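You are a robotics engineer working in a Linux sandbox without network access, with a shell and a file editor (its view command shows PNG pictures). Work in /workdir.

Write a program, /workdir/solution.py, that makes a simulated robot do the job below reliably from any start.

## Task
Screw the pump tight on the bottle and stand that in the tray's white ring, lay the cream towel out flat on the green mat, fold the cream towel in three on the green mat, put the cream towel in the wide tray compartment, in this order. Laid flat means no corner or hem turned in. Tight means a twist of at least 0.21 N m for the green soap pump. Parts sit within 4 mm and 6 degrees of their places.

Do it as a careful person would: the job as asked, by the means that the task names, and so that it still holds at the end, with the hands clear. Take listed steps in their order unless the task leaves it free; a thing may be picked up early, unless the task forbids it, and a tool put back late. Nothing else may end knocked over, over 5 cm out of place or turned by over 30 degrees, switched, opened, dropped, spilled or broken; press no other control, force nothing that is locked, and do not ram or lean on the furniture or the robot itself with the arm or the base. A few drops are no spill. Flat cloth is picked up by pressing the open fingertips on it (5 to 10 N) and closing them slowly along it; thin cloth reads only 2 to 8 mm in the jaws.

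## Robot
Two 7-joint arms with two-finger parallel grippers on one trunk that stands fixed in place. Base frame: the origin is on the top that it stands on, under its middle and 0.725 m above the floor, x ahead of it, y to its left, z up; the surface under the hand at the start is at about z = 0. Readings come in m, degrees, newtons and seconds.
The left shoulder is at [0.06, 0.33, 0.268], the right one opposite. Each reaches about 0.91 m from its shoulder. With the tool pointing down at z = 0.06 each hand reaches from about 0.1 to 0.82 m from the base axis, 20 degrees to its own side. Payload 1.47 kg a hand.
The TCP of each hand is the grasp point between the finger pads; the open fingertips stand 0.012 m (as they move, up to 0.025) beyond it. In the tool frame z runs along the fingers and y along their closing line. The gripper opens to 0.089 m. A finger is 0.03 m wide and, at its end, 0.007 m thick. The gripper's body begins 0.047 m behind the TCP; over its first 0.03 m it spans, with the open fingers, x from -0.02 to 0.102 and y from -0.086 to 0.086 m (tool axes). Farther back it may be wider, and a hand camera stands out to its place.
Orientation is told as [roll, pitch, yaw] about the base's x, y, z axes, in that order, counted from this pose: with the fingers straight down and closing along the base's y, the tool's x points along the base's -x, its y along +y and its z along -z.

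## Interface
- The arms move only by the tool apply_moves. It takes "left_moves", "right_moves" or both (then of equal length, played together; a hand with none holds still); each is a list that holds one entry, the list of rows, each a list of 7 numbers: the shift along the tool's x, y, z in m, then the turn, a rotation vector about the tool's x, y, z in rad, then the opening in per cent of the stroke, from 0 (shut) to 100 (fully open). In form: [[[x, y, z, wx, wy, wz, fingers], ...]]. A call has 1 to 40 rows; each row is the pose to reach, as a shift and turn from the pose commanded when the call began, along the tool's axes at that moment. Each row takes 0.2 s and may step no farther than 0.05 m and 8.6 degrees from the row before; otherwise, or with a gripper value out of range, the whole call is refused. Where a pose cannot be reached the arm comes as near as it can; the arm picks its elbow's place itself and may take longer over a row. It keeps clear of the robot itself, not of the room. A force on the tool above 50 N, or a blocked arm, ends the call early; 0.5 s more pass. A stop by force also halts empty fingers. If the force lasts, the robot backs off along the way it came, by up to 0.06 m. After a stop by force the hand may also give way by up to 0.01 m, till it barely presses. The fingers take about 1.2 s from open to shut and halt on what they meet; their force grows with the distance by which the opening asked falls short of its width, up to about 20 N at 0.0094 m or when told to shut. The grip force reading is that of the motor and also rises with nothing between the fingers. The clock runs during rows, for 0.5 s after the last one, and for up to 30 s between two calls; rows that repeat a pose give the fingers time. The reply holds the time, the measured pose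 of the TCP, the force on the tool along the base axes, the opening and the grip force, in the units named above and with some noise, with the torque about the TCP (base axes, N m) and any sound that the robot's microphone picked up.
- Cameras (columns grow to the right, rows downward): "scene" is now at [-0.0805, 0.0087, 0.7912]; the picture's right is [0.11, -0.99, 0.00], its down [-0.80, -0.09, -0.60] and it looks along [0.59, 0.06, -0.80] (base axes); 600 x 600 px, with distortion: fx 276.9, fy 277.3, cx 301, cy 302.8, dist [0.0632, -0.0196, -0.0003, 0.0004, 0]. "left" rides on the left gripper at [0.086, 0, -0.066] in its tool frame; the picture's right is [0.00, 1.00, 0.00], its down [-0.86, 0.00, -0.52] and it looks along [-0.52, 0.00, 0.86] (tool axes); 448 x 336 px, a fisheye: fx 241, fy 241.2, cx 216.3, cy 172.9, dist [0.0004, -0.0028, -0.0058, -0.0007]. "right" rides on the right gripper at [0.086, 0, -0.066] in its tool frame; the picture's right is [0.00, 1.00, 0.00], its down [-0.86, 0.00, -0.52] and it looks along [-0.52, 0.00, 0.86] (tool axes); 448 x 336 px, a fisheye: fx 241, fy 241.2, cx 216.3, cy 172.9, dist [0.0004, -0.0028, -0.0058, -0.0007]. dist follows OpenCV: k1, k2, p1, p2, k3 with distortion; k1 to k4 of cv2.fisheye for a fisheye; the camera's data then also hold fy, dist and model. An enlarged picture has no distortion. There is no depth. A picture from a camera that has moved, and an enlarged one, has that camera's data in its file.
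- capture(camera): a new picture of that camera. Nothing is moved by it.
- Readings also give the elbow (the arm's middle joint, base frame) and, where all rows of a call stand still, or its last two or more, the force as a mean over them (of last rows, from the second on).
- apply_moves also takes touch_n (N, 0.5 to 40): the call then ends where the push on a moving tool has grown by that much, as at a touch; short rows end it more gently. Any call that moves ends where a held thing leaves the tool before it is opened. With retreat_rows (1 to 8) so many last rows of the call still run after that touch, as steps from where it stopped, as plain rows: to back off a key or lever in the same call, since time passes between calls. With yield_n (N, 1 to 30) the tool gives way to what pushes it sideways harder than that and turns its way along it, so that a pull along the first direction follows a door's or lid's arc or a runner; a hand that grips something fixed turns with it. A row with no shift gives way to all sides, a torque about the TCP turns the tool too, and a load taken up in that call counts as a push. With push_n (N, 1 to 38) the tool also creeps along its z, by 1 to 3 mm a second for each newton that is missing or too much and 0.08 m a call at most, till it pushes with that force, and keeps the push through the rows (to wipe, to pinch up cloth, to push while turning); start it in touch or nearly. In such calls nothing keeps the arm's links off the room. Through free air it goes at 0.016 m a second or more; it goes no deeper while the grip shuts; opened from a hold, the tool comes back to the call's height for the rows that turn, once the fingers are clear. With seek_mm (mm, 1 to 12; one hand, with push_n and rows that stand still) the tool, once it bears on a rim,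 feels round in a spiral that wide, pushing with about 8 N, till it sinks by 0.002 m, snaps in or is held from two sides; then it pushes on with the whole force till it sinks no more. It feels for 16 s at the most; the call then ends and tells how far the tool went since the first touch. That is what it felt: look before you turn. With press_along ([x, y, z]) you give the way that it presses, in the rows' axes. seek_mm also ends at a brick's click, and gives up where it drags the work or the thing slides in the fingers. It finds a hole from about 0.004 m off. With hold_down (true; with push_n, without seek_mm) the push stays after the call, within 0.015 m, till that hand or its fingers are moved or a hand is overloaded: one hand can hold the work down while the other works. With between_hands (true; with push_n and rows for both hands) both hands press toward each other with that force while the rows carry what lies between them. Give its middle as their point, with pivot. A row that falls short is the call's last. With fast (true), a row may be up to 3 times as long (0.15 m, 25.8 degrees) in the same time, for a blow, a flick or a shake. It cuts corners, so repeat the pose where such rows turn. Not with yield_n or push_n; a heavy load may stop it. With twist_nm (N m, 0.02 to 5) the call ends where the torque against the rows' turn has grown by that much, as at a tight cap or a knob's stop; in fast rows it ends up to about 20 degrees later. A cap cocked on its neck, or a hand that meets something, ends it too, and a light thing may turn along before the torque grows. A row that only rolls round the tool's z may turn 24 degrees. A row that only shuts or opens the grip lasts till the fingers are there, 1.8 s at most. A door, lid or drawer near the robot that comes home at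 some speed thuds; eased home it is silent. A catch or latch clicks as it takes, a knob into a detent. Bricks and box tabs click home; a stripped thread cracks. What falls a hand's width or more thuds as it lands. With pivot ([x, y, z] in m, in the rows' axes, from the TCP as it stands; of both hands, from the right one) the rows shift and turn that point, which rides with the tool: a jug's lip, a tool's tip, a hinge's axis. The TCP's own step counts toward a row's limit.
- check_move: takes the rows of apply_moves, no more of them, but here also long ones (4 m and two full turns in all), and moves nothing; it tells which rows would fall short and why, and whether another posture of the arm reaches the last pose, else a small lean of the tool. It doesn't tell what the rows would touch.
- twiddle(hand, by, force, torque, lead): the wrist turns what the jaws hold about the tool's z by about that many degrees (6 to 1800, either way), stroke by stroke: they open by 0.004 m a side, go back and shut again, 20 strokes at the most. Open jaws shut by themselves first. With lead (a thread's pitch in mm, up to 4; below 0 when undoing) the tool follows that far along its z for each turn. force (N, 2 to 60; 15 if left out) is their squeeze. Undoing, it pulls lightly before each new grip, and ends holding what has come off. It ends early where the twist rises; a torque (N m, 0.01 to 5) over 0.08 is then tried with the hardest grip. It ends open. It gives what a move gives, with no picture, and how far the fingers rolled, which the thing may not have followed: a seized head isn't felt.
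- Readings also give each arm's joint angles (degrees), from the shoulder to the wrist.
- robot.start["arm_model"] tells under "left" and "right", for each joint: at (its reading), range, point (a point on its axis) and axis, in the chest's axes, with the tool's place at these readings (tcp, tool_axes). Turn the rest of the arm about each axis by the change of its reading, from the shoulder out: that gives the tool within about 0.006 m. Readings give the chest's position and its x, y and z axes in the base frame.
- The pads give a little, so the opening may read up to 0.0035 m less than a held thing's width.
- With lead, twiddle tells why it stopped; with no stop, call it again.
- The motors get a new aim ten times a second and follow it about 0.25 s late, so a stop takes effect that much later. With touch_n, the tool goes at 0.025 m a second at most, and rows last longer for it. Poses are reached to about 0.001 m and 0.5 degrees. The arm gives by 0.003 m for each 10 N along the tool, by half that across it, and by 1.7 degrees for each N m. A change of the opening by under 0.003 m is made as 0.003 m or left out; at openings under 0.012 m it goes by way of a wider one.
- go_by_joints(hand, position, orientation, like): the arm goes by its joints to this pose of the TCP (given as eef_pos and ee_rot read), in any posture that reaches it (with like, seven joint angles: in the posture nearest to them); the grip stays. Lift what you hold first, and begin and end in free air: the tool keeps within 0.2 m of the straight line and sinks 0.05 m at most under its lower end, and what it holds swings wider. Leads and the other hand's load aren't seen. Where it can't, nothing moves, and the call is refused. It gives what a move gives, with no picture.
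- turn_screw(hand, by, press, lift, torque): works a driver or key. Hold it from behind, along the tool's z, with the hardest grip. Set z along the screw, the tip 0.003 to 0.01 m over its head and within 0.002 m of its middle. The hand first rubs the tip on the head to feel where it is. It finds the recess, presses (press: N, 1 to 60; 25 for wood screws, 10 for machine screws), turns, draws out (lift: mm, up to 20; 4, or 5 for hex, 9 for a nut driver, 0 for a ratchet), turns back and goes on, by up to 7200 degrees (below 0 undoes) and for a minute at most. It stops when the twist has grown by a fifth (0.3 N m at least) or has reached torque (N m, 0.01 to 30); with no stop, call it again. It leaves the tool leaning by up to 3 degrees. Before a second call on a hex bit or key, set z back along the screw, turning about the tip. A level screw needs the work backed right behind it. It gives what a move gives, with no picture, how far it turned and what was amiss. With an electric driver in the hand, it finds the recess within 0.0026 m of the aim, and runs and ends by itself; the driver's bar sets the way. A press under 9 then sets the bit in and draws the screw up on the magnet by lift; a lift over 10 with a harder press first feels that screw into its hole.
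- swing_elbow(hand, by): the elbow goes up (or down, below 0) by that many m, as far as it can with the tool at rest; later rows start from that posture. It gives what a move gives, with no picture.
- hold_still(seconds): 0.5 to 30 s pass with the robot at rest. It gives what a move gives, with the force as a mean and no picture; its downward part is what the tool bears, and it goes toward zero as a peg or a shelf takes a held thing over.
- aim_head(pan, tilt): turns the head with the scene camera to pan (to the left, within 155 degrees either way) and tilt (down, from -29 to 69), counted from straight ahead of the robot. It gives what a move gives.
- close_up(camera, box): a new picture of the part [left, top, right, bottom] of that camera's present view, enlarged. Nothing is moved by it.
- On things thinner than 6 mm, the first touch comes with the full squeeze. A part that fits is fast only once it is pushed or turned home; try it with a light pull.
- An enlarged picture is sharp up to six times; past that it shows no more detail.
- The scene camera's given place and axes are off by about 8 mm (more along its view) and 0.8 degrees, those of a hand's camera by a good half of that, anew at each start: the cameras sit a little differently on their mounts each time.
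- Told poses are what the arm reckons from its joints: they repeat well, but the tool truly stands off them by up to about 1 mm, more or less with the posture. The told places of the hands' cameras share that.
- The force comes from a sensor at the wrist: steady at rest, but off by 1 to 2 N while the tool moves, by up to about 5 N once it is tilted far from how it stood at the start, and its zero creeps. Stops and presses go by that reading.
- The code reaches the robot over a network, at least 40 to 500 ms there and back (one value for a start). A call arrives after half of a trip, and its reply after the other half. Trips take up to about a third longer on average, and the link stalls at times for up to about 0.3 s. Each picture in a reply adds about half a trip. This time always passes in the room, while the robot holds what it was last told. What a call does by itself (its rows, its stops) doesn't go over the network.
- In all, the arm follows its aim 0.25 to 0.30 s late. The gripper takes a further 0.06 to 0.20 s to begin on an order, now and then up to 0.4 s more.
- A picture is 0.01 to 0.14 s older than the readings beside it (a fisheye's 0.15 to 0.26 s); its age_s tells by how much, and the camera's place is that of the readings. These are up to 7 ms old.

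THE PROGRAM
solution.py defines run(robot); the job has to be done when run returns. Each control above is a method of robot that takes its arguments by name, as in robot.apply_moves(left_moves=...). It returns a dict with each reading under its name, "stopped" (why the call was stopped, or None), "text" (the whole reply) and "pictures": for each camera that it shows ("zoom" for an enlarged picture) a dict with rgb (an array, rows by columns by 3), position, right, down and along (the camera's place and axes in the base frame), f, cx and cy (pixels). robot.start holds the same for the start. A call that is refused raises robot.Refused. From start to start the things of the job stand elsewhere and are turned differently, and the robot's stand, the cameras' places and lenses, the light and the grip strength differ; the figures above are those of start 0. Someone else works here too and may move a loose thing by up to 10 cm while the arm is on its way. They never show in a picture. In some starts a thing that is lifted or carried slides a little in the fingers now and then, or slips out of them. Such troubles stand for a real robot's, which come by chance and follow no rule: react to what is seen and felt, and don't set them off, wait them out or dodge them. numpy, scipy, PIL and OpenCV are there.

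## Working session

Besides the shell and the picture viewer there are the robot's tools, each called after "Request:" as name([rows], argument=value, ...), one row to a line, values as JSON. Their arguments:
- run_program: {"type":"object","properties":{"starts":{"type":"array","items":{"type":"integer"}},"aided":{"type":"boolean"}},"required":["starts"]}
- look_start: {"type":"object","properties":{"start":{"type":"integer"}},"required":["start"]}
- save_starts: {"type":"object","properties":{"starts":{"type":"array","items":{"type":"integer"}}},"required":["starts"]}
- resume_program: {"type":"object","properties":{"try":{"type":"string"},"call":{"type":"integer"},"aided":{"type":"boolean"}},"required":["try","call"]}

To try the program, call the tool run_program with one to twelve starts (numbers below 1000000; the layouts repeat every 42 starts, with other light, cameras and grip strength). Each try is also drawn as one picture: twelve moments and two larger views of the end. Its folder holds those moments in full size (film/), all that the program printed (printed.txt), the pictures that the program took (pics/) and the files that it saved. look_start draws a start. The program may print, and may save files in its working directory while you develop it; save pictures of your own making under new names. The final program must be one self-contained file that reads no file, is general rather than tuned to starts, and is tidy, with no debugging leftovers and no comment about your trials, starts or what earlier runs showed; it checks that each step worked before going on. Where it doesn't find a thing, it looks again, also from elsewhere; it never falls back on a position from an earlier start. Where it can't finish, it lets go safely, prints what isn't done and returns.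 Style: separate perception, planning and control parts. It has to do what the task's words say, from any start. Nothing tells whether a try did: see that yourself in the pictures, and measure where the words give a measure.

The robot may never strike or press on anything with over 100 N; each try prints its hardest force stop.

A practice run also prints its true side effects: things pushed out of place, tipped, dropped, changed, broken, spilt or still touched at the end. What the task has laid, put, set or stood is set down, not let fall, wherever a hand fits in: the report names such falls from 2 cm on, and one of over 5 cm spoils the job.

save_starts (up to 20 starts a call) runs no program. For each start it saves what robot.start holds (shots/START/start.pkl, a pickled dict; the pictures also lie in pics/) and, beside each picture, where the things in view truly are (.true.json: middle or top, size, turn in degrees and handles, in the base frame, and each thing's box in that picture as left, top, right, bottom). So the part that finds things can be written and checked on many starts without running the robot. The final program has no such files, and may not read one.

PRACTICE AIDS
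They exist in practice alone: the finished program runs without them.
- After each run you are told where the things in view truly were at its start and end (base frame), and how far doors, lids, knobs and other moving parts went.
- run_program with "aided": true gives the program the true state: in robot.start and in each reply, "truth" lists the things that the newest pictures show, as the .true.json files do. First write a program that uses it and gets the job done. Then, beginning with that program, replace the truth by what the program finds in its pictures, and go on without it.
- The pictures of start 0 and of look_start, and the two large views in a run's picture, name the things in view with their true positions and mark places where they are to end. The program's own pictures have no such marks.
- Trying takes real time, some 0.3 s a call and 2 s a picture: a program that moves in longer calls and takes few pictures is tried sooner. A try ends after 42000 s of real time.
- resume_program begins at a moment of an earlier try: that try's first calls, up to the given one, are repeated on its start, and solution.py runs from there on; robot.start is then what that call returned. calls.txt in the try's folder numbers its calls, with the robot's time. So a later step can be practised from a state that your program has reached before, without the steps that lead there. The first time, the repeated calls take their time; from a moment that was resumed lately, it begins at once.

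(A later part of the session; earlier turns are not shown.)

```bash
cd /workdir && cat src/35_plan.py src/40_rig.py
```

```text
# ---------------------------------------------------------------- planning: motions

class Room:
    """Where the arms may go: low over the known work area only, and clear of the things in it."""

    SAFE_HEIGHT = 0.36
    LOW_HEIGHT = 0.05

    def __init__(self):
        self.mat = self.tray = self.clutter = None
        self.things = {}

    def floor(self, point):
        """The point on the tray's floor or on the table that lies under a point."""
        return at_height(point, TRAY_FLOOR if self.tray.distance(point) < 0 else 0.0)

    def gap(self, balls, ignore=()):
        centres, radii = balls[:, 4:], BALL_RADII[4:]
        x, y, z = centres[..., 0], centres[..., 1], centres[..., 2] - radii
        within = np.minimum(0.62 - np.abs(y) - radii, 0.95 - x - radii)
        low = np.minimum(np.minimum(0.43 - x - radii, x - radii + 0.17), z - self.LOW_HEIGHT)
        if self.mat is not None:
            off = self.mat.distance(centres)
            low = np.maximum(low, np.maximum(0.06 - off, np.minimum(0.11 - off - radii, z - self.LOW_HEIGHT)))
        if self.tray is not None:
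            near = 0.33 - self.tray.distance(centres) - radii
            low = np.maximum(low, near)
            if abs(self.tray.centre[1]) > 0.25:
                within = np.where(y * self.tray.centre[1] > 0, np.maximum(within, near), within)
        gaps = [within.min(1), np.maximum(low, z - self.SAFE_HEIGHT).min(1)]
        if self.tray is not None:
            gaps.append(np.maximum(self.tray.distance(centres) - radii, z - 0.015)[:, :-2].min(1))
        if self.clutter is not None:
            gaps.append(np.maximum(self.clutter.distance(centres) - radii, z - 0.04).min(1))
        for name, thing in self.things.items():
            if name not in ignore:
                gaps.append(ball_gaps(centres, radii, thing[:, :3], thing[:, 3]))
        return np.min(gaps, axis=0)


class Plan:
    """One chosen way through a script: its number, its poses and the joints along them; `stops` ties these together."""

    def __init__(self, index, poses, joints, merit, counts):
        self.index, self.poses, self.joints, self.merit = index, poses, joints, merit
        self.stops = np.cumsum([0] + counts)


class Planner:
    """Chooses among scripts (lists of tool poses) by rehearsing them on the model of the arms."""

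    def __init__(self, start, room):
        self.arms = {hand: Arm(start, hand) for hand in HANDS}
        self.room = room

    @staticmethod
    def _counts(*script_sets):
        return [max(steps_between(s[i], s[i + 1], 0.07, 16.0) for scripts in script_sets for s in scripts)
                for i in range(len(script_sets[0][0]) - 1)]

    def _rehearse(self, hand, scripts, counts, now, from_here, costs, ignore, other):
        """Feasible runs of the scripts, best first: script numbers, joints, balls and merits."""
        arm = self.arms[hand]
        paths = [s[:1] + [pose for a, b, n in zip(s, s[1:], counts) for pose in interpolate(a, b, n)] for s in scripts]
        positions = np.array([[pose[0] for pose in path] for path in paths])
        axes = np.array([[pose[1] for pose in path] for path in paths])
        if from_here:
            q, owner = np.tile(now, (len(scripts), 1)), np.arange(len(scripts))
        else:
            q, owner = arm.postures(positions[:, 0], axes[:, 0])
        other_balls = None if other is None else self.arms[OTHER[hand]].balls(other[None])[0]
        joints, balls = np.zeros((len(q), 0, 7)), np.zeros((len(q), 0, len(BALL_RADII), 3))
        ease = np.tile([1.0, 1.0], (len(q), 1))
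        for k in range(positions.shape[1]):
            if not len(q):
                break
            q, miss = arm.solve(q, positions[owner, k], axes[owner, k], 4 if k else 8)
            b = arm.balls(q)
            gap = np.minimum(arm.clearance(b), self.room.gap(b, ignore))
            if other_balls is not None:
                gap = np.minimum(gap, ball_gaps(b, BALL_RADII, other_balls, KEPT_RADII))
            if k or not from_here:
                ease = np.minimum(ease, np.stack([gap, arm.room_in_joints(q)], 1))
            keep = (miss < 0.004) & (ease[:, 0] > 0) & (ease[:, 1] > 0.01)
            joints, balls = np.concatenate([joints, q[:, None]], 1)[keep], np.concatenate([balls, b[:, None]], 1)[keep]
            q, owner, ease = q[keep], owner[keep], ease[keep]
        if not len(q):
            return owner, joints, balls, np.zeros(0)
        merit = (40 * np.minimum(ease[:, 0], 0.035) + 3 * np.minimum(ease[:, 1], 0.35) + 25 * np.minimum(ease[:, 1] - 0.1, 0)
                 + 4 * np.minimum(balls[:, :, FIRST_ELBOW_BALL, 2].min(1), 0.52)
                 - 0.12 * np.linalg.norm(joints[:, 0] - now, axis=1) - np.asarray(costs)[owner])
        order = np.argsort(-merit)
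        return owner[order], joints[order], balls[order], merit[order]

    def one(self, hand, scripts, now, costs=None, from_here=False, ignore=()):
        """Plans for one hand, best first, while the other arm stays where it is."""
        costs = np.zeros(len(scripts)) if costs is None else costs
        counts = self._counts(scripts)
        owner, joints, _, merit = self._rehearse(hand, scripts, counts, now[hand], from_here, costs, ignore, now[OTHER[hand]])
        return [Plan(int(i), scripts[i], q, m, counts) for i, q, m in zip(owner, joints, merit)]

    def both(self, scripts, now, costs=None, from_here=(), ignore=()):
        """The best pair of plans for both hands moving together, or None."""
        counts = self._counts(*scripts.values())
        runs = {}
        for hand in HANDS:
            cost = np.zeros(len(scripts[hand])) if costs is None else costs[hand]
            run = self._rehearse(hand, scripts[hand], counts, now[hand], hand in from_here, cost, ignore, None)
            if not len(run[0]):
                return None
            spread = np.argsort([np.sum(run[0][:i] == script) for i, script in enumerate(run[0])], kind="stable")
            runs[hand] = [part[spread[:36]] for part in run]
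        left, right = runs["left"], runs["right"]
        first = FIRST_ELBOW_BALL
        outer = slice(first, None)
        gaps = np.array([ball_gaps(b[None, :, outer], BALL_RADII[outer], right[2][:, :, outer], BALL_RADII[outer]).min(1)
                         for b in left[2]])
        for hand, shape in (("left", (-1, 1)), ("right", (1, -1))):
            base = runs[OTHER[hand]][2][0, 0, :first]
            gaps = np.minimum(gaps, ball_gaps(runs[hand][2], BALL_RADII, base, BALL_RADII[:first]).min(1).reshape(shape))
        merit = np.where(gaps > 0, left[3][:, None] + right[3][None, :] + 60 * np.minimum(gaps, 0.04), -np.inf)
        best = np.unravel_index(np.argmax(merit), merit.shape)
        if not np.isfinite(merit[best]):
            return None
        return {hand: Plan(int(runs[hand][0][i]), scripts[hand][runs[hand][0][i]], runs[hand][1][i], merit[best], counts)
                for hand, i in zip(HANDS, best)}

    def swing_gap(self, hand, start, goal, other, ignore=()):
        """Smallest gap on the way when all joints go evenly from one posture to another."""
        arm = self.arms[hand]
        balls = arm.balls(np.linspace(start, goal, 24)[1:-1])
        other_balls = self.arms[OTHER[hand]].balls(other[None])[0]
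        return min(arm.clearance(balls).min(), self.room.gap(balls, ignore).min(),
                   ball_gaps(balls, BALL_RADII, other_balls, BALL_RADII).min())

    def route(self, hand, goal, now, ignore=(), detour=False):
        """Postures that lead to the goal posture: straight if that is clear, else by a higher way, else none."""
        arm, start, other = self.arms[hand], now[hand], now[OTHER[hand]]
        if not detour and self.swing_gap(hand, start, goal, other, ignore) > 0.012:
            return [goal]
        ends = np.array([start, goal])
        tcp, axes = arm.forward(ends)[:2]
        raised, _ = arm.solve(ends, np.column_stack([tcp[:, :2], np.maximum(tcp[:, 2] + 0.05, 0.36)]), axes, 12)
        raised = np.where(arm.room_in_joints(raised)[:, None] > 0, raised, ends)
        rests = [np.r_[READY_POSTURE[:6], roll] for roll in (0.0, np.clip(start[6], -2, 2), np.clip(goal[6], -2, 2))]
        routes = [] if detour else [[], [raised[0]], [raised[1]], [raised[0], raised[1]]]
        routes += [[rest] for rest in rests] + [[raised[0], rest, raised[1]] for rest in rests]
        gaps = np.array([min(self.swing_gap(hand, a, b, other, ignore) for a, b in zip([start] + stops, stops + [goal]))
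                         for stops in routes])
        best = np.argmax(np.minimum(gaps, 0.015) - 0.001 * np.array([len(stops) for stops in routes]))
        return routes[best] + [goal] if gaps[best] > min(0.0, self.swing_gap(hand, start, start, other, ignore)) - 0.003 else []

    def legs(self, hand, start, goal):
        """Postures on the even way from one to another, so many that the tool goes fairly straight between them."""
        for count in range(1, 6):
            way = self.arms[hand].forward(np.linspace(start, goal, 8 * count + 1))[0]
            parts = [way[8 * k:8 * k + 9] for k in range(count)]
            if all(np.linalg.norm(part - np.linspace(part[0], part[-1], 9), axis=1).max() < 0.16
                   and part[:, 2].min() > part[[0, -1], 2].min() - 0.035 for part in parts):
                break
        return np.linspace(start, goal, count + 1)[1:]

    def reachable(self, hand, plans, now):
        """The best of the plans to whose beginning there is a route, or None."""
        return next((plan for plan in plans[:1] + plans[1:24:4] if self.route(hand, plan.joints[0], now)), None)


# ---------------------------------------------------------------- control

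def percent(opening):
    return float(np.clip(100 * opening / STROKE, 0, 100))


def tip_reach(opening):
    """How far the fingertips stand beyond the TCP."""
    return float(np.interp(opening, [0, 0.03, 0.058, 0.08, 0.089], [0.025, 0.0245, 0.0215, 0.0160, 0.012]))


class Rig:
    """The robot, commanded in the base frame."""

    def __init__(self, robot, planner):
        self.robot, self.planner = robot, planner
        self.reply = robot.start
        self.grip = {hand: 100.0 if self.gap(hand) > 0.02 else 0.0 for hand in HANDS}

    def pose(self, hand):
        return np.array(self.reply[hand + "_eef_pos"]), axes_from_reading(self.reply[hand + "_ee_rot"])

    def gap(self, hand):
        return self.reply[hand + "_finger_gap"]

    def holds(self, hand):
        return self.grip[hand] == 0 and self.gap(hand) > 0.0015

    def force(self, hand):
        return np.array(self.reply[hand + "_force"])

    def torque(self, hand):
        return np.array(self.reply[hand + "_wrist_torque"])

    def joints(self):
        return {hand: np.radians(self.reply[hand + "_joint angles"]) for hand in HANDS}

    def stopped(self):
        return self.reply["stopped"] or ""

    def lost_hold(self):
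        return "left the tool" in self.stopped()

    def fell_short(self):
        return "out of reach" in self.reply["text"]

    def aim_head(self, pan, tilt):
        self.reply = self.robot.aim_head(pan=pan, tilt=tilt)

    def wait(self, seconds):
        self.reply = self.robot.hold_still(seconds=seconds)

    def send(self, rows, **options):
        """Plays rows that are given in the tool frames; False if the call ended early."""
        self.reply = self.robot.apply_moves(**{hand + "_moves": [r] for hand, r in rows.items()}, **options)
        for hand, r in rows.items():
            self.grip[hand] = r[-1][6]
        return not (self.stopped() or self.fell_short())

    def _rows(self, hand, poses, grip):
        (origin, axes), rows, last = self.pose(hand), [], np.zeros(3)
        for position, target in poses:
            spin = Rotation.from_matrix(axes.T @ target).as_rotvec()
            if np.linalg.norm(spin - last) > np.pi:
                spin -= 2 * np.pi * unit(spin)
            rows.append([*map(float, axes.T @ (position - origin)), *map(float, spin), grip])
            last = spin
        return rows

    def follow(self, scripts, step=0.04, step_angle=7.5, grips=None, rest=0, smooth=False, **options):
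        """Takes each hand through its list of poses, together; False if they didn't get through."""
        ways = {hand: [self.pose(hand)] + list(poses) for hand, poses in scripts.items()}
        counts = [max(steps_between(way[i], way[i + 1], step, step_angle) for way in ways.values())
                  for i in range(len(next(iter(scripts.values()))))]
        tracks = {hand: [pose for a, b, n in zip(way, way[1:], counts) for pose in interpolate(a, b, n)] + way[-1:] * rest
                  for hand, way in ways.items()}
        if smooth:
            tracks = {hand: smoothed(ways[hand][0], track) for hand, track in tracks.items()}
        grips = {**self.grip, **(grips or {})}
        first, holding, alarms = 0, list(filter(self.holds, scripts)), 0
        while first < max(map(len, tracks.values())):
            part = {hand: track[first:first + 40] for hand, track in tracks.items()}
            if self.send({hand: self._rows(hand, poses, grips[hand]) for hand, poses in part.items()}, **options):
                first += 40
            elif self.lost_hold() and all(map(self.holds, holding)) and alarms < 3:
                off = sum(np.linalg.norm([p - self.pose(hand)[0] for p, _ in poses], axis=1) for hand, poses in part.items())
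                first, alarms = first + int(off.argmin()), alarms + 1
            else:
                return False
        return True

    def move(self, hand, *poses, grip=None, **options):
        return self.follow({hand: poses}, grips=None if grip is None else {hand: grip}, **options)

    def carry(self, hand, *poses, **options):
        """Moves a hand that must get through, and must keep what it holds."""
        if not self.move(hand, *poses, **options):
            raise Mishap(self.stopped() or "a pose was out of reach")

    def shift(self, hand, offset, **options):
        position, axes = self.pose(hand)
        return self.move(hand, (position + offset, axes), **options)

    def set_fingers(self, hands, *grips, **options):
        """Opens or shuts through the given openings (per cent) with the tools at rest."""
        return self.send({hand: [[0.0] * 6 + [float(g)] for g in grips] for hand in hands}, **options)

    def in_reach(self, scripts):
        """Whether the robot itself expects to get through these poses."""
        rows = {hand + "_moves": [self._rows(hand, poses, self.grip[hand])] for hand, poses in scripts.items()}
        try:
            return "fall short" not in self.robot.check_move(**rows)["text"]
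        except self.robot.Refused:
            return True

    def _swing(self, hand, posture):
        for q in self.planner.legs(hand, self.joints()[hand], posture):
            tcp, axes = self.planner.arms[hand].forward(q[None])[:2]
            try:
                self.reply = self.robot.go_by_joints(hand=hand, position=tcp[0].tolist(), like=np.degrees(q).tolist(),
                                                     orientation=reading_from_axes(axes[0]).tolist())
            except self.robot.Refused:
                return False
            if self.stopped():
                raise Mishap(self.stopped())
        return True

    def swing_to(self, hand, posture, ignore=()):
        """Goes by the joints to a posture, in free air."""
        if np.abs(posture - self.joints()[hand]).max() < 0.02:
            return True
        for detour in (False, True):
            route = self.planner.route(hand, posture, self.joints(), ignore, detour)
            if not route or all(self._swing(hand, q) for q in route):
                return bool(route)
        return False

    def begin(self, hand, plans, ignore=(), check=True):
        """Brings the hand to the first pose of the best plan that it can go through with, and gives that plan."""
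        for plan in plans[:1] + plans[1:24:4]:
            if self.swing_to(hand, plan.joints[0], ignore):
                if not check or len(plan.poses) == 1 or self.in_reach({hand: plan.poses[1:]}):
                    return plan
        raise Mishap(f"the {hand} arm finds no way")

    def rest(self, hand):
        return self.swing_to(hand, REST_POSTURE)

    def settle(self, hand):
        """Lets the hand stand for as long as its camera lags."""
        self.set_fingers([hand], self.grip[hand])

    def set_down(self, hand, lowest=0.02):
        """Lowers what a hand holds until it meets something, lets go and lifts the hand."""
        if self.holds(hand):
            position, axes = self.pose(hand)
            self.move(hand, (at_height(position, lowest), axes), step=0.003, touch_n=2.5)
        self.set_fingers([hand], 50, 100)
        position, axes = self.pose(hand)
        if position[2] < 0.2:
            back = position - axes[:, 2] * 0.06
            self.move(hand, (back, axes), (at_height(back, max(back[2], 0.22)), axes), step=0.03)
```

```bash
cd /workdir && cat src/45_eyes.py dev/hooks.py dev/wrap.py dev/quick.py dev/full.py dev/e13.py dev/looks.py dev/lg.sh dev/tmock.py dev/tm.sh
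```

```text
class Eyes:
    """Takes pictures, moving a hand's camera where that is needed, and hands them to the perception."""

    def __init__(self, rig):
        self.rig, self.planner, self.room = rig, rig.planner, rig.planner.room
        self.errors = {camera: np.zeros(6) for camera in MOUNT_ERROR}
        self.whole = {camera: (self._place(camera), Picture(data)) for camera, data in rig.reply["pictures"].items()}
        self.casts = {camera: colour_cast([picture]) for camera, (_, picture) in self.whole.items()}
        self.glare = {camera: 20 * np.mean(picture.rgb.min(-1) > 245) for camera, (_, picture) in self.whole.items()}

    def _place(self, camera):
        return self.rig.pose(camera) if camera in HANDS else (np.zeros(3), np.eye(3))

    def _camera(self, camera):
        """The camera's last whole picture, as if it were taken from where the camera is now."""
        (then, then_axes), picture = self.whole[camera]
        now, axes = self._place(camera)
        return picture.carried(axes @ then_axes.T, now - axes @ then_axes.T @ then)

    def _capture(self, camera):
        picture = Picture(self.rig.robot.capture(camera=camera)["pictures"][camera], self.casts[camera])
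        self.whole[camera] = self._place(camera), picture
        return picture

    def picture(self, camera, around=None, radius=None):
        """A picture from the calibrated camera; with `around`, enlarged on a ball of that radius about that point."""
        view = self._camera(camera)
        if around is None:
            return corrected(self._capture(camera), view.axes, self.errors[camera])
        height, width = view.rgb.shape[:2]
        half = min(view.f * np.arctan(radius / np.linalg.norm(around - view.position)), height / 2)
        u, v = np.clip(view.project(around), half, np.array([width, height]) - half)
        box = [int(round(edge)) for edge in (u - half, v - half, u + half, v + half)]
        data = self.rig.robot.close_up(camera=camera, box=box)["pictures"]["zoom"]
        return corrected(Picture(data, self.casts[camera]), view.axes, self.errors[camera])

    def visit(self, hand, target, distance, yaws=range(0, 360, 30), slants=(0, 15, 30, 45)):
        """Brings a hand's camera to look at a target; False if the arm finds no such view."""
        views = list(itertools.product(yaws, slants, (1.0, 1.2)))
        scripts = [[viewpoint(target, yaw, distance * more, 90 - slant)] for yaw, slant, more in views]
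        costs = [slant / 15 + 3 * (more - 1) for _, slant, more in views]
        try:
            self.rig.begin(hand, self.planner.one(hand, scripts, self.rig.joints(), costs))
        except Mishap:
            return False
        self.rig.settle(hand)
        return True

    def survey(self):
        """Finds the mat and the tray, and calibrates all cameras on the mat's edges."""
        rig, room = self.rig, self.room
        shots = [(camera, picture.axes, Picture(picture.data, self.casts[camera])) for camera, (_, picture) in self.whole.items()]

        def shoot(camera):
            picture = self._capture(camera)
            shots.append((camera, picture.axes, picture))
        for hand in HANDS:
            rig.swing_to(hand, READY_POSTURE)
            shoot(hand)
            rig.rest(hand)
        shoot("scene")
        for pan in (None, 0, 45, -45):
            if pan is not None:
                rig.aim_head(pan, 55)
                shoot("scene")
            pictures = [shot[2] for shot in shots]
            mat, mat_seen = find_rectangle(pictures, MAT_SIZE, 0.0, MAT, [TABLE])
            tray, tray_seen = find_rectangle(pictures, TRAY_SIZE, 0.012, TRAY, [MAT, TABLE])
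            if mat_seen > 0.3 and tray_seen > 0.6:
                break
        else:
            raise Failure("the mat or the tray is not in sight")
        room.mat, room.tray = mat, tray
        room.things["survey"] = np.array([[*tray.centre[:2], 0.0, 0.24]])
        target = at_height(mat.centre, 0.0) + [max(0.0, 0.25 - mat.centre[0]), 0, 0]
        for hand in HANDS:
            for yaw in (90, 180, 270):
                if self.visit(hand, target, 0.42, (yaw - 15, yaw, yaw + 15)):
                    shoot(hand)
            rig.rest(hand)
        del room.things["survey"]
        self.casts = {camera: colour_cast([p for c, _, p in shots if c == camera]) for camera in MOUNT_ERROR}
        shots = [(camera, mount, Picture(picture.data, self.casts[camera])) for camera, mount, picture in shots]
        room.mat, self.errors = calibrate(shots, mat)
        self.overviews = [corrected(picture, mount, self.errors[camera]) for camera, mount, picture in shots]
        room.tray = refine_tray(self.overviews, tray)

    def search(self, name, spots, examine):
        """Looks down on each spot in turn, with either hand, until examine(hand, spot) finds the thing."""
        for distance, spot in itertools.product((0.36, 0.46), spots):
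            for hand in sorted(HANDS, key=lambda h: self.glare[h] - self.rig.holds(h) - SIDE[h] * (spot[1] - 0.03)):
                self.rig.rest(OTHER[hand])
                if self.visit(hand, spot, distance):
                    found = examine(hand, self.room.floor(spot))
                    if found is not None:
                        return found
        raise Failure(f"the {name} is nowhere to be seen")

    def ring_near(self, hand, spot, reach):
        spot = at_height(spot, TRAY_FLOOR)
        ring, plain = find_circles(self.picture(hand, spot, reach + 0.04), spot, reach, [RING_CIRCLE])
        return ring if plain > 0.4 else None

    def neck_near(self, hand, foot, circles=NECK_CIRCLES, least=0.35):
        """The foot of the open bottle, seen from close above."""
        foot = self.room.floor(foot)
        foot, plain = find_circles(self.picture(hand, foot + UP * NECK_HEIGHT, 0.04), foot, 0.018, circles)
        return foot if plain > least else None

    def bottle_near(self, hand, spot):
        foot, plain = find_circles(self.picture(hand, spot, 0.19), spot, 0.17, BOTTLE_CIRCLES)
        if plain < 0.1 or not self.visit(hand, foot + UP * NECK_HEIGHT, 0.22):
            return None
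        first, facing = self.neck_near(hand, foot), bearing(-self.rig.pose(hand)[1][:, 0])
        if first is None or not self.visit(hand, first + UP * NECK_HEIGHT, 0.22, facing + np.array([180, 150, 210]), (0, 15)):
            return first
        second = self.neck_near(hand, first)
        return None if second is None else (first + second) / 2

    def pump_near(self, hand, spot, with_bottle):
        for green in green_spots(self.picture(hand), spot, 0.3)[:3]:
            pump = PumpView(self.picture(hand, green, 0.07)).find(green, self.room.floor(green)[2], with_bottle)
            if pump.match > 0.65:
                return pump
        return None

    def pump_view(self, hand, pump):
        return PumpView(self.picture(hand, pump.collar + pump.stem * 0.016, 0.042))

    def hidden(self, picture, camera):
        """Tells which points the robot's own parts hide from a camera."""
        joints = self.rig.joints()
        parts = [POLE_BALLS + [0, 0, 0, 0.012], [[0.06, 0.33 * side, 0.0, 0.08] for side in (1, -1)], [[0, 0, 0.0, 0.052]]]
        parts += [np.column_stack([self.planner.arms[hand].balls(joints[hand][None])[0], BALL_RADII + 0.008])
                  for hand in HANDS if hand != camera]
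        balls = np.vstack(parts)
        balls = balls[np.linalg.norm(balls[:, :3] - picture.position, axis=1) > 0.15]
        return lambda points: behind_balls(picture.position, points, balls)

    def free_spots(self, radius):
        """Places in the wide compartment and on the mat with nothing on the floor around them."""
        room = self.room
        view = TopView(self.picture("scene"), (room.mat.centre + room.tray.centre) / 2, 0.5, 0.005)
        bare = ndimage.distance_transform_edt(ndimage.binary_closing(view.kind == MAT, iterations=2)) * view.cell
        in_tray = compartment(room.tray).world([-0.085, 0.0, 0.085], [0, 0, 0], TRAY_FLOOR)
        on_mat = [spot for spot in view.points[::12, ::12][bare[::12, ::12] > radius] if room.mat.distance(spot) < 0]
        spots = list(in_tray) + sorted(on_mat, key=lambda spot: np.linalg.norm(spot - [0.45, 0, 0]))[:4]
        return [spot for spot in spots if all(np.linalg.norm(thing[0, :2] - spot[:2]) > radius + 0.035 for thing in room.things.values())]

    def follow_tray(self):
        """Looks whether the tray is still where it was, and takes its new place if not."""
        room, pictures = self.room, [self.picture("scene")]
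        tray, seen = find_rectangle(pictures, TRAY_SIZE, 0.012, TRAY, [MAT, TABLE])
        tray = refine_tray(pictures, Box(tray.centre, room.tray.yaw + wrap(tray.yaw - room.tray.yaw, 180), TRAY_SIZE))
        if seen > 0.5 and np.linalg.norm(tray.corners() - room.tray.corners(), axis=1).max() > 0.016:
            room.tray = tray
            room.things["bottle"] = bottle_balls(tray.world(*RING_IN_TRAY, TRAY_FLOOR), True)

    def towel(self, around, height=0.004):
        """The towel's outline, as the head sees it around a place."""
        around = at_height(around, 0.0)
        picture = self.picture("scene", around, TOWEL_VIEW)
        return Outline(picture, around, self.hidden(picture, "scene"), height)

    def find_towel(self, first, height):
        """Looks for the towel at a place, then round about, and has it in the middle of the view."""
        mat, tray = self.room.mat, self.room.tray
        for around in (first, mat.centre, tray.centre, *mat.grid(2, 2)):
            seen = self.towel(around, height)
            if seen.share > 0.08:
                middle = seen.points.mean(0)
                return seen if np.linalg.norm(middle - around) < 0.15 else self.towel(middle, height)
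        raise Failure("the towel is nowhere to be seen")


import pickle as _pk, time as _tm, traceback as _tb
np.set_printoptions(precision=4,suppress=True,linewidth=200)
_LOG=open('log.txt','w')
def log(*a): print(*a,file=_LOG,flush=True)
class Spy:
    def __init__(s,r):
        s._r=r; s.start=r.start; s.Refused=r.Refused; s.n=0; s.t0=_tm.time(); s.truth={}; s.last=r.start; s.keep=[]; s._note(r.start)
    def _note(s,r):
        for t in r.get('truth',[]): s.truth[t['name']]=t
    def __getattr__(s,name):
        f=getattr(s._r,name)
        def call(**k):
            s.n+=1
            try: r=f(**k)
            except s.Refused as e:
                log(f'#{s.n} {name} REFUSED {str(e)[:250]}'); raise
            s._note(r)
            if name in('capture','close_up'):
                pic=r['pictures'][k['camera'] if name=='capture' else 'zoom']
                cv2.imwrite(f'p{s.n:03d}.png',pic['rgb'][:,:,::-1])
                _pk.dump(dict(pic=pic,camera=k['camera'],truth=dict(s.truth),reply={a:b for a,b in s.last.items() if a not in('pictures','text')}),open(f'p{s.n:03d}.pkl','wb'))
                log(f'#{s.n} {name} {k}')
            elif 'clock' in r:
                s.last=r
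                hs=[h for h in HANDS if h+'_moves' in k or k.get('hand')==h] or HANDS
                o={a:b for a,b in k.items() if not a.endswith('_moves') and a not in('position','orientation','like','hand')}
                ex=[x[:170] for x in r['text'].split('\n') if not x.startswith(('left_','right_','clock','chest','head')) and 'joints allow' not in x]
                for h in hs:
                    log(f"#{s.n} {name[:5]} {o or ''} t={r['clock']}/{_tm.time()-s.t0:.0f} {h[0]} p={r[h+'_eef_pos']} r={r[h+'_ee_rot']} F={r[h+'_force']} T={r[h+'_wrist_torque']} g={r[h+'_finger_gap']}/{r[h+'_grasp_force']}".replace(', ',','))
                if ex: log('      >>',ex)
            else: log(f'#{s.n} {name}',r['text'][:250])
            return r
        return call
def tw(spy):
    t=spy.truth.get('cream towel')
    if t: log('   towel',t['own_corners'],t['lies_open'],t['top_z'])
    return t
def tp(spy):
    for n in('green soap pump','ribbed bottle'):
        t=spy.truth.get(n)
        if t: log('   ',n,t['centre'],'yaw',t['yaw'],'tilt',t['tilt'],{k:v for k,v in t.items() if k not in('name','centre','yaw','tilt','size','foot_top_z','box')})
def true_room(spy):
    room=Room(); T=spy.truth
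    room.mat=Box(T['green mat']['top'],T['green mat']['yaw'],T['green mat']['size'])
    t=T['washstand tray']; room.tray=Box(t['centre'],t['yaw'],t['size'][:2])
    if 'ribbed bottle' in T:
        c=T['ribbed bottle']['centre']; room.things['bottle']=np.array([[c[0],c[1],z,r] for z,r in((0.025,0.028),(0.055,0.028),(0.085,0.018))])
    return room
import warnings; warnings.filterwarnings('ignore',message='Gimbal')
def instrument(spy,rig,eyes):
    real=eyes.picture
    def picture(*a,**k):
        p=real(*a,**k); _pk.dump(dict(pic=p.data,cast=p.cast,camera=a[0],truth=dict(spy.truth),pose={h:rig.pose(h) for h in HANDS},joints=rig.joints()),open(f'c{spy.n:03d}.pkl','wb')); return p
    eyes.picture=picture
def show(v):
    if isinstance(v,Pump): return f'Pump(c={v.collar},stem={v.stem},noz={bearing(v.nozzle):.0f},m={v.match:.2f})'
    if isinstance(v,Box): return f'Box({v.centre[:2]},{v.yaw:.1f},{v.size})'
    if isinstance(v,Corner): return f'Corner({v.point[:2]},in={v.inward:.0f},ang={v.angle:.0f},f={v.fault:.1f})'
    if isinstance(v,Outline): return f'Outline(area={v.share:.2f},{[show(c) for c in v.corners]})'
    if isinstance(v,(tuple,list)): return '('+','.join(show(x) for x in v[:6])+')'
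    if isinstance(v,dict): return '{'+','.join(f'{k}:{show(x)}' for k,x in v.items())+'}'
    if isinstance(v,np.ndarray): return str(v) if v.size<5 else '[..]'
    if isinstance(v,float): return f'{v:.4g}'
    return str(v)[:60] if isinstance(v,(int,str,bool,type(None))) else '.'
def trace(obj,names,after=None):
    for name in names.split():
        def wrap_(f,name=name):
            def g(*a,**k):
                log('ENTER',name,show(a))
                try: r=f(*a,**k)
                except Failure as e: log('RAISE',name,repr(e)); raise
                log('LEAVE',name,show(r))
                if after: after()
                return r
            return g
        if isinstance(obj,dict): obj[name]=wrap_(obj[name])
        else: setattr(obj,name,wrap_(getattr(obj,name)))
def true_pump(spy):
    T=spy.truth; P=T.get('green soap pump'); H=T.get('green soap pump head')
    if not P: return
    c=np.array(P['centre'])
    if P['tilt']<30: a=UP
    else:
        a=heading(P['yaw']+90); a=a*np.sign(a@((np.array(H['centre'])-c) if H else heading(T['washstand tray']['yaw'])))
    B=T.get('ribbed bottle',{})
    log('    TRUE collar',c+0.034*a,'stem',a,'tilt',P['tilt'],'yaw',P['yaw'],'| bottle',B.get('centre'),B.get('tilt'),B.get('yaw'))
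def surveyed(spy,eyes):
    if 'green mat' not in spy.truth or 'washstand tray' not in spy.truth: return
    tr=true_room(spy); room=eyes.room
    d=lambda x,y:f'{1000*(x.centre-y.centre)[0]:5.1f} {1000*(x.centre-y.centre)[1]:5.1f} {wrap(x.yaw-y.yaw,180):5.1f}'
    log('SURVEY mat',d(room.mat,tr.mat),'tray',d(room.tray,tr.tray),'true ring',tr.tray.world(*RING_IN_TRAY))
def dump_state(eyes):
    room=eyes.room; b=lambda x:(x.centre.tolist(),x.yaw,x.size.tolist())
    log('STATE',repr(dict(errors={k:v.tolist() for k,v in eyes.errors.items()},casts={k:np.asarray(v).tolist() for k,v in eyes.casts.items()},mat=b(room.mat),tray=b(room.tray),things={k:v.tolist() for k,v in room.things.items()})))
def quick(spy):
    room=true_room(spy); pl=Planner(spy.start,room); rig=Rig(spy,pl); eyes=Eyes(rig)
    for h in HANDS+HANDS[:1]: rig.rest(h)
    p=eyes._capture('scene'); eyes.casts['scene']=colour_cast([p]); p=Picture(p.data,eyes.casts['scene'])
    mat,err=calibrate([('scene',p.axes,p)],room.mat); q=corrected(p,p.axes,err['scene'])
    ch=turn(UP,room.mat.yaw-mat.yaw); q=q.carried(ch,room.mat.centre-ch@mat.centre)
    eyes.errors['scene']=np.r_[p.axes.T@(q.position-p.position),p.axes.T@Rotation.from_matrix(q.axes@p.axes.T).as_rotvec()]
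    instrument(spy,rig,eyes)
    return rig,eyes
def which(robot): return START_OF.get(round(float(robot.start['pictures']['scene']['f']),3),0)
def towel_hooks(spy,rig,eyes,cl,job,limit):
    look=cl.look
    def lk(*a):
        limit(); o=look(*a); tw(spy); b=o.rectangle()
        log('LOOK',spy.n,show(o),show(b),f'short={o.shortfall(Box(b.centre,b.yaw,TOWEL_SIZE)):.4f} folds={job.folds} hems',[(h.long,round(float(h.fault),1)) for h in o.hems()])
        if job.folds: eyes.picture('scene',b.centre,0.19)
        return o
    cl.look=lk
    take=cl.take; pinch=cl.pinch; P={}
    def tk(plans,pinches):
        P['plans']=plans; log('TAKE',{h:(p.point[:2].round(3).tolist(),round(p.outlet),p.twist,p.lean,round(p.opening,3)) for h,p in pinches.items()},'merit',round(float(plans['left'].merit),1),'end',{h:(plans[h].poses[-1][0].round(3).tolist(),reading_from_axes(plans[h].poses[-1][1]).round().tolist()) for h in HANDS})
        take(plans,pinches)
    def pn(pinches,*a):
        plans=P.pop('plans',None)
        if plans: log('CHECK',rig.in_reach({h:plans[h].poses[1:] for h in HANDS}),{h:np.degrees(rig.joints()[h]-plans[h].joints[0]).round().tolist() for h in HANDS})
        pinch(pinches,*a)
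    cl.take,cl.pinch=tk,pn
    lay=cl.lay
    def ly(l,plans,st):
        log('LAY',show(l.site),f'{l.first_yaw:.0f}>{l.first_yaw+l.swivel:.0f} span {l.span:.3f} onward {bearing(l.onward):.0f}'); lay(l,plans,st)
    cl.lay=ly
    trace(cl,'lay_by_hem lay_by_diagonal fold stow free_hands stretch'); trace(job,'lies_flat'); trace(eyes,'follow_tray')
    tl=eyes.towel
    def tw_(*a):
        o=tl(*a); tw(spy); return o
    eyes.towel=tw_
def full(robot,minutes=80,pump=True):
    spy=Spy(robot); pl=Planner(robot.start,Room()); rig=Rig(spy,pl); eyes=Eyes(rig)
    def limit():
        if _tm.time()-spy.t0>minutes*60: raise RuntimeError('limit')
    try:
        eyes.survey(); surveyed(spy,eyes); dump_state(eyes); instrument(spy,rig,eyes)
        D=Dispenser(rig,eyes)
        def plimit():
            true_pump(spy)
            if spy.n>330: raise RuntimeError('limit')
        trace(D,'put_back find_ring find_bottle pick check_hold feel_in seat insert hand_over take_from_above twist tighten stand_in_ring leave_in_ring'.replace(' feel_in',''),plimit)
        try: D.run(); surveyed(spy,eyes); print('pump done',rig.reply['clock'],spy.n)
        except Exception as e:
            log(_tb.format_exc()); print('PUMP EXC',repr(e))
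            for h in HANDS: rig.set_down(h)
        dump_state(eyes); log('TOWEL',spy.n)
        cl=Cloth(rig,eyes); job=Laundry(cl); log('HOMES',[(round(float(c),1),show(b)) for c,b in job.homes]); towel_hooks(spy,rig,eyes,cl,job,limit)
        job.run(); print('towel done',rig.reply['clock'],spy.n)
    except Exception as e: log(_tb.format_exc()); print('EXC',repr(e))
PI,PM,PS,LS=(0.028,0.02,90,0.04),(0.014,0.02,90,0.036),(0.008,0.02,90,0.03),(0.012,0.025,0,0.04)
SA,SB,SC,SD,SE,SF=(0.012,90,0.07,0),(0.025,90,0.07,0),(0.012,90,0.07,8),(0.025,90,0.07,15),(0.03,0,0.085,0),(0.012,90,0.07,15)
VARIANTS={42:(PI,(45,0),True,SA),44:(LS,(70,45,0),False,SB),46:(PM,(70,45,0),False,SC),54:(PM,(45,0),False,SD),64:(PS,(45,0),False,SE),71:(LS,(45,0),False,SF),
 43:(PM,(45,0),True,SA),47:(PM,(0,),True,SB),59:(PS,(0,),True,SA),78:(PI,(0,),True,SC),53:(LS,(0,),True,SF),55:(PI,(45,0),False,SE)}
def run(robot):
    import os; s=int(os.getcwd().split('start')[-1]); VAR.update(zip(('fold','tip','sweep','stow'),VARIANTS.get(s,VARIANTS[42]))); log(s,VAR)
    full(robot)
# looks.py run out start... : one row of top views per start
import sys,re
exec(open('/workdir/dev/off.py').read())
def tiles(d,size=250,allpics=True):
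    txt=open(d+'/log.txt').read(); txt=txt[txt.index('TOWEL'):] if 'TOWEL' in txt else txt
    ns=[int(n) for n in re.findall(r'^LOOK (\d+)',txt,re.M)]; out=[]
    for n in ns:
        D=pickle.load(open(f'{d}/c{n:03d}.pkl','rb')); p=Picture(D['pic'],D['cast']); t=D['truth'].get('cream towel')
        c=at_height(t['centre'],0); v=TopView(p,c,0.28,0.56/size,0.004); im=np.clip(v.colours*170/np.percentile(v.colours,93),0,255).astype(np.uint8)[::-1,::-1,::-1].copy()[:size,:size]
        im=np.ascontiguousarray(im)
        for k,q in enumerate(t['own_corners']):
            u=(np.array(q[:2])-c[:2])/0.56*size; cv2.circle(im,(int(size/2-u[1]),int(size/2-u[0])),3,[(0,0,255),(0,255,0),(255,0,0),(0,255,255)][k],-1)
        cv2.putText(im,f"{d.split('start')[1]}#{n} {t['lies_open']} t{D['truth'].get('t','')}",(2,12),0,0.42,(255,255,255),1); out.append(im)
    return out
if __name__=='__main__':
    rows=[tiles(f'/workdir/runs/{sys.argv[1]}_start{s}') for s in sys.argv[3:]]; w=min(max(map(len,rows)),8); R=[]
    for r in rows:
        for i in range(0,len(r),w): R.append(np.hstack(r[i:i+w]+[np.zeros_like(r[0])]*(w-len(r[i:i+w]))))
    cv2.imwrite(sys.argv[2],np.vstack(R))
#!/bin/bash
# lg.sh run start from to : log between two call numbers
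awk -v a=$3 -v b=$4 '/^#[0-9]+ /{n=substr($1,2)+0} n>=a&&n<=b' /workdir/runs/$1_start$2/log.txt | grep -vE "^(ENTER|LEAVE) lies_flat|^ENTER lay_by_hem|force on the tool changed" | sed -E 's/ T=\[[^]]*\]//; s/,\[.Corner.*\]\) Box/ Box/; s/np.False_/s/g; s/np.True_/L/g; s/,.press_along.: \[[^]]*\]//; s/\/[0-9]+ ([lr]) p=/ \1 /' | cut -c1-${5:-260}
# dry run of the towel job on the kinematic mock: tmock.py seed start...
exec(open('/workdir/dev/mock.py').read())
import time,warnings; warnings.filterwarnings('ignore')
def dry(s,seed):
    m,rig,eyes,cl,T=setup(s); room=rig.planner.room; rng=np.random.default_rng(s+1000*seed)
    room.clutter=c=Clutter(room.mat,room.tray,eyes.overviews); c.free|=eyes.hidden(eyes.overviews[0],'scene')(c.view.points); c._measure(); c.update=lambda o:None
    eyes.follow_tray=lambda:None; eyes.towel=lambda around,*a: Outline(painted(m.start,room,eyes.poly),at_height(around,0))
    h=Box(T['cream towel']['centre'],rng.uniform(0,360),[1,1])
    eyes.poly=h.world(np.array([0.14,0.06,0.0,-0.07,-0.1,-0.1,-0.07,0,0.06]),np.array([0,0.08,0.1,0.08,0.03,-0.03,-0.08,-0.1,-0.08]))
    out=[]; jit=lambda b:Box(b.centre+rng.normal(0,0.006,3),b.yaw+rng.normal(0,2),b.size)
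    lay0,carry0,fold0=cl.lay,cl.carry,cl.fold; S=dict(n=0)
    def lay(l,plans,st):
        lay0(l,plans,st); b=jit(l.site); sg=np.sign(l.onward@b.across)
        if st==0:
            eyes.poly=b.world(np.array([0.23,0.11,0,-0.11,-0.23]),sg*np.array([0.11,-0.115,-0.045,-0.115,0.11])); out.append(f'M{l.site.yaw:.0f}')
        else:
            S['n']+=1; eyes.poly=b.corners(); k=''
            if S['n']==1:
                i=rng.integers(4); P=b.corners(); eyes.poly=np.vstack([P[:i],P[i]+unit(P[i-1]-P[i])*0.05,P[i]+unit(P[(i+1)%4]-P[i])*0.05,P[i+1:]])
            else: k=f" off{room.mat.distance(l.site.corners()).max()*1000:.0f} tr{room.tray.distance(l.site.grid(30,30)).min()*1000:.0f} cl{room.clutter.distance(l.site.grid(30,30)).min()*1000:.0f}"
            out.append(f"{'L' if l.site.size[0]>0.3 else 's'}({l.first_yaw:.0f}>{l.first_yaw+l.swivel:.0f} m{plans['left'].merit:.1f}{k})")
    def carry(scripts,**k):
        carry0(scripts,**k)
        if len(scripts)==1 and k.get('step')==0.02 and k.get('smooth') and job.folds==0:
            (hd,(a,b)),=scripts.items(); u=unit(at_height(b[0]-a[0],0)); t=Box(a[0]-u*0.04,bearing(u),[1,1])
            eyes.poly=t.world(np.array([0,0.08,0.25,0.25,0.08]),np.array([0,-0.08,-0.03,0.03,0.08])); out.append('trail-'+hd[0])
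    def fold(boxes,flap,below):
        b=fold0(boxes,flap,below)
        if b: eyes.poly=Box(b.world(-flap/2,0),b.yaw,[b.size[0]-flap,b.size[1]]).corners()
        out.append(f'fold{b.yaw%360:.0f}' if b else 'NOFOLD'); return b
    stow0=cl.stow
    def stow(p):
        r=stow0(p); c=compartment(room.tray); eyes.poly=Box(c.centre,c.yaw,p.size).corners(); out.append('stow'); return r
    cl.stow=stow
    cl.lay,cl.carry,cl.fold=lay,carry,fold; job=Laundry(cl); worst=0
    try:
        for i in range(12):
            t=time.time()
            try: done=job.step()
            except Mishap as e: out.append(f'MISHAP({str(e)[-12:]} {m.short[-1:]})'); cl.free_hands(); done=False
            worst=max(worst,time.time()-t)
            if done: out.append('stowed'); break
        else: out.append('UNFINISHED')
    except Failure as e: out.append(f'FAIL {e}')
    print(s,f't={m.t:.0f} cpu={worst:.1f}',' '.join(out),flush=True)
if __name__=='__main__':
    for s in sys.argv[2:]: dry(int(s),int(sys.argv[1]))
#!/bin/bash
# tm.sh seed starts... : dry runs on two cores
export OMP_NUM_THREADS=1 OPENBLAS_NUM_THREADS=1; cd /workdir; seed=$1; shift; a=(); b=(); i=0
for s in "$@"; do if ((i%2)); then a+=($s); else b+=($s); fi; ((i++)); done
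python3 dev/tmock.py $seed "${a[@]}" > /tmp/a.txt 2>&1 & python3 dev/tmock.py $seed "${b[@]}" > /tmp/b.txt 2>&1; wait; cat /tmp/a.txt /tmp/b.txt | sort -n | cut -c1-330
```

```bash
cd /workdir && python3 dev/looks.py 022 /tmp/l1.png 42 44 46 54 64 71 && python3 dev/looks.py 022 /tmp/l2.png 43 47 59 78 53 55; ls runs | tail -15; ls runs/022_start46 | head -50; cat dev/off.py dev/mock.py
```

```text
021_start52
021_start63
021_start80
022_start42
022_start43
022_start44
022_start46
022_start47
022_start53
022_start54
022_start55
022_start59
022_start64
022_start71
022_start78
c031.pkl
c033.pkl
c034.pkl
c037.pkl
c040.pkl
c043.pkl
c048.pkl
c050.pkl
c058.pkl
c059.pkl
c064.pkl
c070.pkl
c080.pkl
c082.pkl
c107.pkl
c113.pkl
c115.pkl
c117.pkl
c120.pkl
c127.pkl
c142.pkl
c146.pkl
c162.pkl
c165.pkl
c180.pkl
c183.pkl
c198.pkl
c202.pkl
c216.pkl
c217.pkl
c221.pkl
c235.pkl
c236.pkl
c237.pkl
c241.pkl
c252.pkl
c253.pkl
calls.txt
film
film.png
log.txt
p003.pkl
p003.png
p006.pkl
p006.png
p008.pkl
p008.png
p011.pkl
p011.png
p014.pkl
# offline helper: loads the library
import glob,pickle,json,sys
src=''.join(open(f).read() for f in sorted(glob.glob('/workdir/src/[0-8]*.py')))
exec(compile(src,'lib','exec'),globals())
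np.set_printoptions(precision=4,suppress=True,linewidth=200)
def load(s):
    st=pickle.load(open(f'/workdir/shots/{s}/start.pkl','rb')); T={}
    for f in sorted(glob.glob(f'/workdir/shots/{s}/pics/*.true.json')):
        d=json.load(open(f))
        for t in (d if isinstance(d,list) else d.get('things',d.get('truth',[]))): T[t['name']]=t
    return st,T
def true_room(T):
    room=Room()
    room.mat=Box(T['green mat']['top'],T['green mat']['yaw'],T['green mat']['size'])
    t=T['washstand tray']; room.tray=Box(t['centre'],t['yaw'],t['size'][:2])
    if 'ribbed bottle' in T:
        c=T['ribbed bottle']['centre']; room.things['bottle']=np.array([[c[0],c[1],z,r] for z,r in((0.025,0.028),(0.055,0.028),(0.085,0.018))])
    return room
def why(arm,room,q):
    b=arm.balls(q); radii, elbow, wrist, hand = BALL_RADII, FIRST_ELBOW_BALL, FIRST_WRIST_BALL, FIRST_HAND_BALL
    return dict(wrist_base=ball_gaps(b[:, wrist:], radii[wrist:], b[:, :elbow], radii[:elbow]),
      hand_fore=ball_gaps(b[:, hand:], radii[hand:], b[:, elbow:wrist + 2], radii[elbow:wrist + 2]) + 0.01,
      pole=ball_gaps(b[:, 4:], radii[4:], POLE_BALLS[:, :3], POLE_BALLS[:, 3]),room=room.gap(b),joints=arm.room_in_joints(q))
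def loadpic(f,fix=True):
    d=pickle.load(open(f,'rb')); p=Picture(d['pic']); p=Picture(d['pic'],colour_cast([p])); T=d['truth']
    if fix:
        room=true_room(T); mat,err=calibrate([(d['camera'],p.axes,p)],room.mat); p=corrected(p,p.axes,err[d['camera']])
        ch=turn(UP,room.mat.yaw-mat.yaw); p=p.carried(ch,room.mat.centre-ch@mat.centre)
    return p,T
def draw_outline(o,scale=0.6):
    im=np.clip(o.view.colours*1.4,0,255).astype(np.uint8)[:,:,::-1].copy()
    f=lambda P:tuple(int(round(v)) for v in((np.asarray(P)[:2]-o.view.origin[:2])/o.view.cell)[::-1])
    im[o.unseen]=im[o.unseen]//2+np.array([100,0,0],np.uint8)
    for q in o.points[::2]: cv2.circle(im,f(q),0,(0,255,255),-1)
    for c in o.corners: cv2.line(im,f(c.point),f(c.point+heading(c.inward)*0.025),(0,0,255),2)
    for h in o.hems()[:1]: cv2.line(im,f(h.corners[0].point),f(h.corners[1].point),(0,255,0),1)
    im=im[::-1,::-1].copy(); n=len(im)
    for c in o.corners:
        x,y=f(c.point); cv2.putText(im,f'{c.fault:.1f}',(n-x,n-y),0,0.6,(255,255,255),2)
    return im
def loadc(f):
    d=pickle.load(open(f,'rb')); return Picture(d['pic'],d['cast']),d
def outline_of(f):
    p,D=loadc(f); room=true_room(D['truth']); st,_=load(0)
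    class E: pass
    e=E(); e.rig=E(); e.rig.joints=lambda:D['joints']; e.planner=Planner(st,room)
    return Outline(p,room.mat.centre,0.36,Eyes.hidden(e,p,'scene')),D
def sheet(files,out,size=380,cols=4,half=0.28):
    ims=[]
    for f in files:
        o,D=outline_of(f); im=draw_outline(o); n=len(im); t=D['truth']['cream towel']
        px=lambda c:tuple(int(n-v) for v in((np.array(c)[:2]-o.view.origin[:2])/o.view.cell)[::-1])
        for k,c in enumerate(t['own_corners']): cv2.circle(im,px(c),3,(255,0,255),-1); cv2.putText(im,str(k),(px(c)[0]-14,px(c)[1]+14),0,0.5,(255,0,255),2)
        c=px(o.points.mean(0)); r=int(half/o.view.cell); im=cv2.copyMakeBorder(im,r,r,r,r,cv2.BORDER_CONSTANT)[c[1]:c[1]+2*r,c[0]:c[0]+2*r]
        im=cv2.resize(im,(size,size),interpolation=cv2.INTER_AREA)
        cv2.putText(im,f"{f.split('start')[1][:-4]} {o.share:.2f}/{t['lies_open']}",(3,14),0,0.5,(0,255,255),1); ims.append(im)
    ims+=[np.zeros_like(ims[0])]*(-len(ims)%cols)
    cv2.imwrite(out,np.vstack([np.hstack(ims[i:i+cols]) for i in range(0,len(ims),cols)]))
# kinematic stand-in for the robot, for dry runs
exec(open('/workdir/dev/off.py').read())
class Mock:
    class Refused(Exception): pass
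    def __init__(s,st):
        s.start=st; s.arms={h:Arm(st,h) for h in HANDS}; s.q={h:np.radians(st[h+'_joint angles']) for h in HANDS}; s.g={h:0.0888 for h in HANDS}; s.t=0; s.n=0; s.short=[]
    def pose(s,h):
        p,a=s.arms[h].forward(s.q[h][None])[:2]; return p[0],a[0]
    def reply(s,stopped=None,text=''):
        s.n+=1; r=dict(clock=round(s.t,1),stopped=stopped,text=text,pictures={})
        for h in HANDS:
            p,a=s.pose(h); r.update({h+'_eef_pos':p.tolist(),h+'_ee_rot':reading_from_axes(a).tolist(),h+'_finger_gap':s.g[h],h+'_force':[0,0,0],h+'_wrist_torque':[0,0,0],h+'_joint angles':np.degrees(s.q[h]).tolist(),h+'_grasp_force':0})
        return r
    def go_by_joints(s,hand,position,orientation,like):
        s.t+=1.5+np.abs(s.q[hand]-np.radians(like)).max()*0.8; s.q[hand]=np.radians(like); return s.reply()
    def hold_still(s,seconds): s.t+=seconds; return s.reply()
    def check_move(s,**k): return dict(text='ok')
    def apply_moves(s,touch_n=None,push_n=None,press_along=None,**k):
        stopped=None; text=''
        for key,(rows,) in k.items():
            h=key[:-6]; p0,a0=s.pose(h); last=np.zeros(6); assert 1<=len(rows)<=40,len(rows)
            for r in rows:
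                r=np.array(r); assert np.linalg.norm(r[:3]-last[:3])<=0.0501 and np.degrees((Rotation.from_rotvec(last[3:6]).inv()*Rotation.from_rotvec(r[3:6])).magnitude())<8.61 and 0<=r[6]<=100,(r,last); last=r[:6]
                p=p0+a0@r[:3]; a=a0@Rotation.from_rotvec(r[3:6]).as_matrix(); s.g[h]=max(0.004,r[6]/100*0.089)
                if touch_n and (p+a[:,2]*tip_reach(s.g[h]))[2]<0.001: stopped='touch'; break
                q,miss=s.arms[h].solve(s.q[h][None],p[None],a[None],8); s.q[h]=q[0]
                if miss[0]>0.004 or s.arms[h].room_in_joints(q)[0]<0: text='out of reach'; s.short.append((s.n,h,p.round(3)))
        s.t+=0.2*len(rows)+0.7
        return s.reply(stopped,text)
def painted(st,room,poly):
    n=1100; f=700; pos=at_height(np.mean(poly,0),0.8)
    pic=Picture(dict(rgb=np.zeros((n,n,3),np.uint8),f=f,cx=n/2,cy=n/2,position=pos,right=[0,-1,0],down=[-1,0,0],along=[0,0,-1]))
    col=lambda k,l:(np.exp([HUES[k][0],0,HUES[k][1]])*l).tolist()
    pic.rgb[:]=col(MAT,80); cv2.fillPoly(pic.rgb,[np.round(pic.project(np.array(poly)*[1,1,0]+[0,0,0.004])*16).astype(np.int32)],col(TOWEL,160),shift=4)
    return pic
def setup(s):
    st,T=load(s); room=true_room(T); m=Mock(st); pl=Planner(st,room); rig=Rig(m,pl); rig.reply={**m.reply(),'pictures':st['pictures']}; eyes=Eyes(rig)
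    room.things={'bottle':bottle_balls(room.tray.world(*RING_IN_TRAY,TRAY_FLOOR),True)}
    p=Picture(st['pictures']['scene'],eyes.casts['scene']); mat,err=calibrate([('scene',p.axes,p)],room.mat); q=corrected(p,p.axes,err['scene'])
    ch=turn(UP,room.mat.yaw-mat.yaw); eyes.overviews=[q.carried(ch,room.mat.centre-ch@mat.centre)]
    eyes.poly=None; eyes.towel=lambda *a,**k: Outline(painted(st,room,eyes.poly),room.mat.centre)
    return m,rig,eyes,Cloth(rig,eyes),T
```

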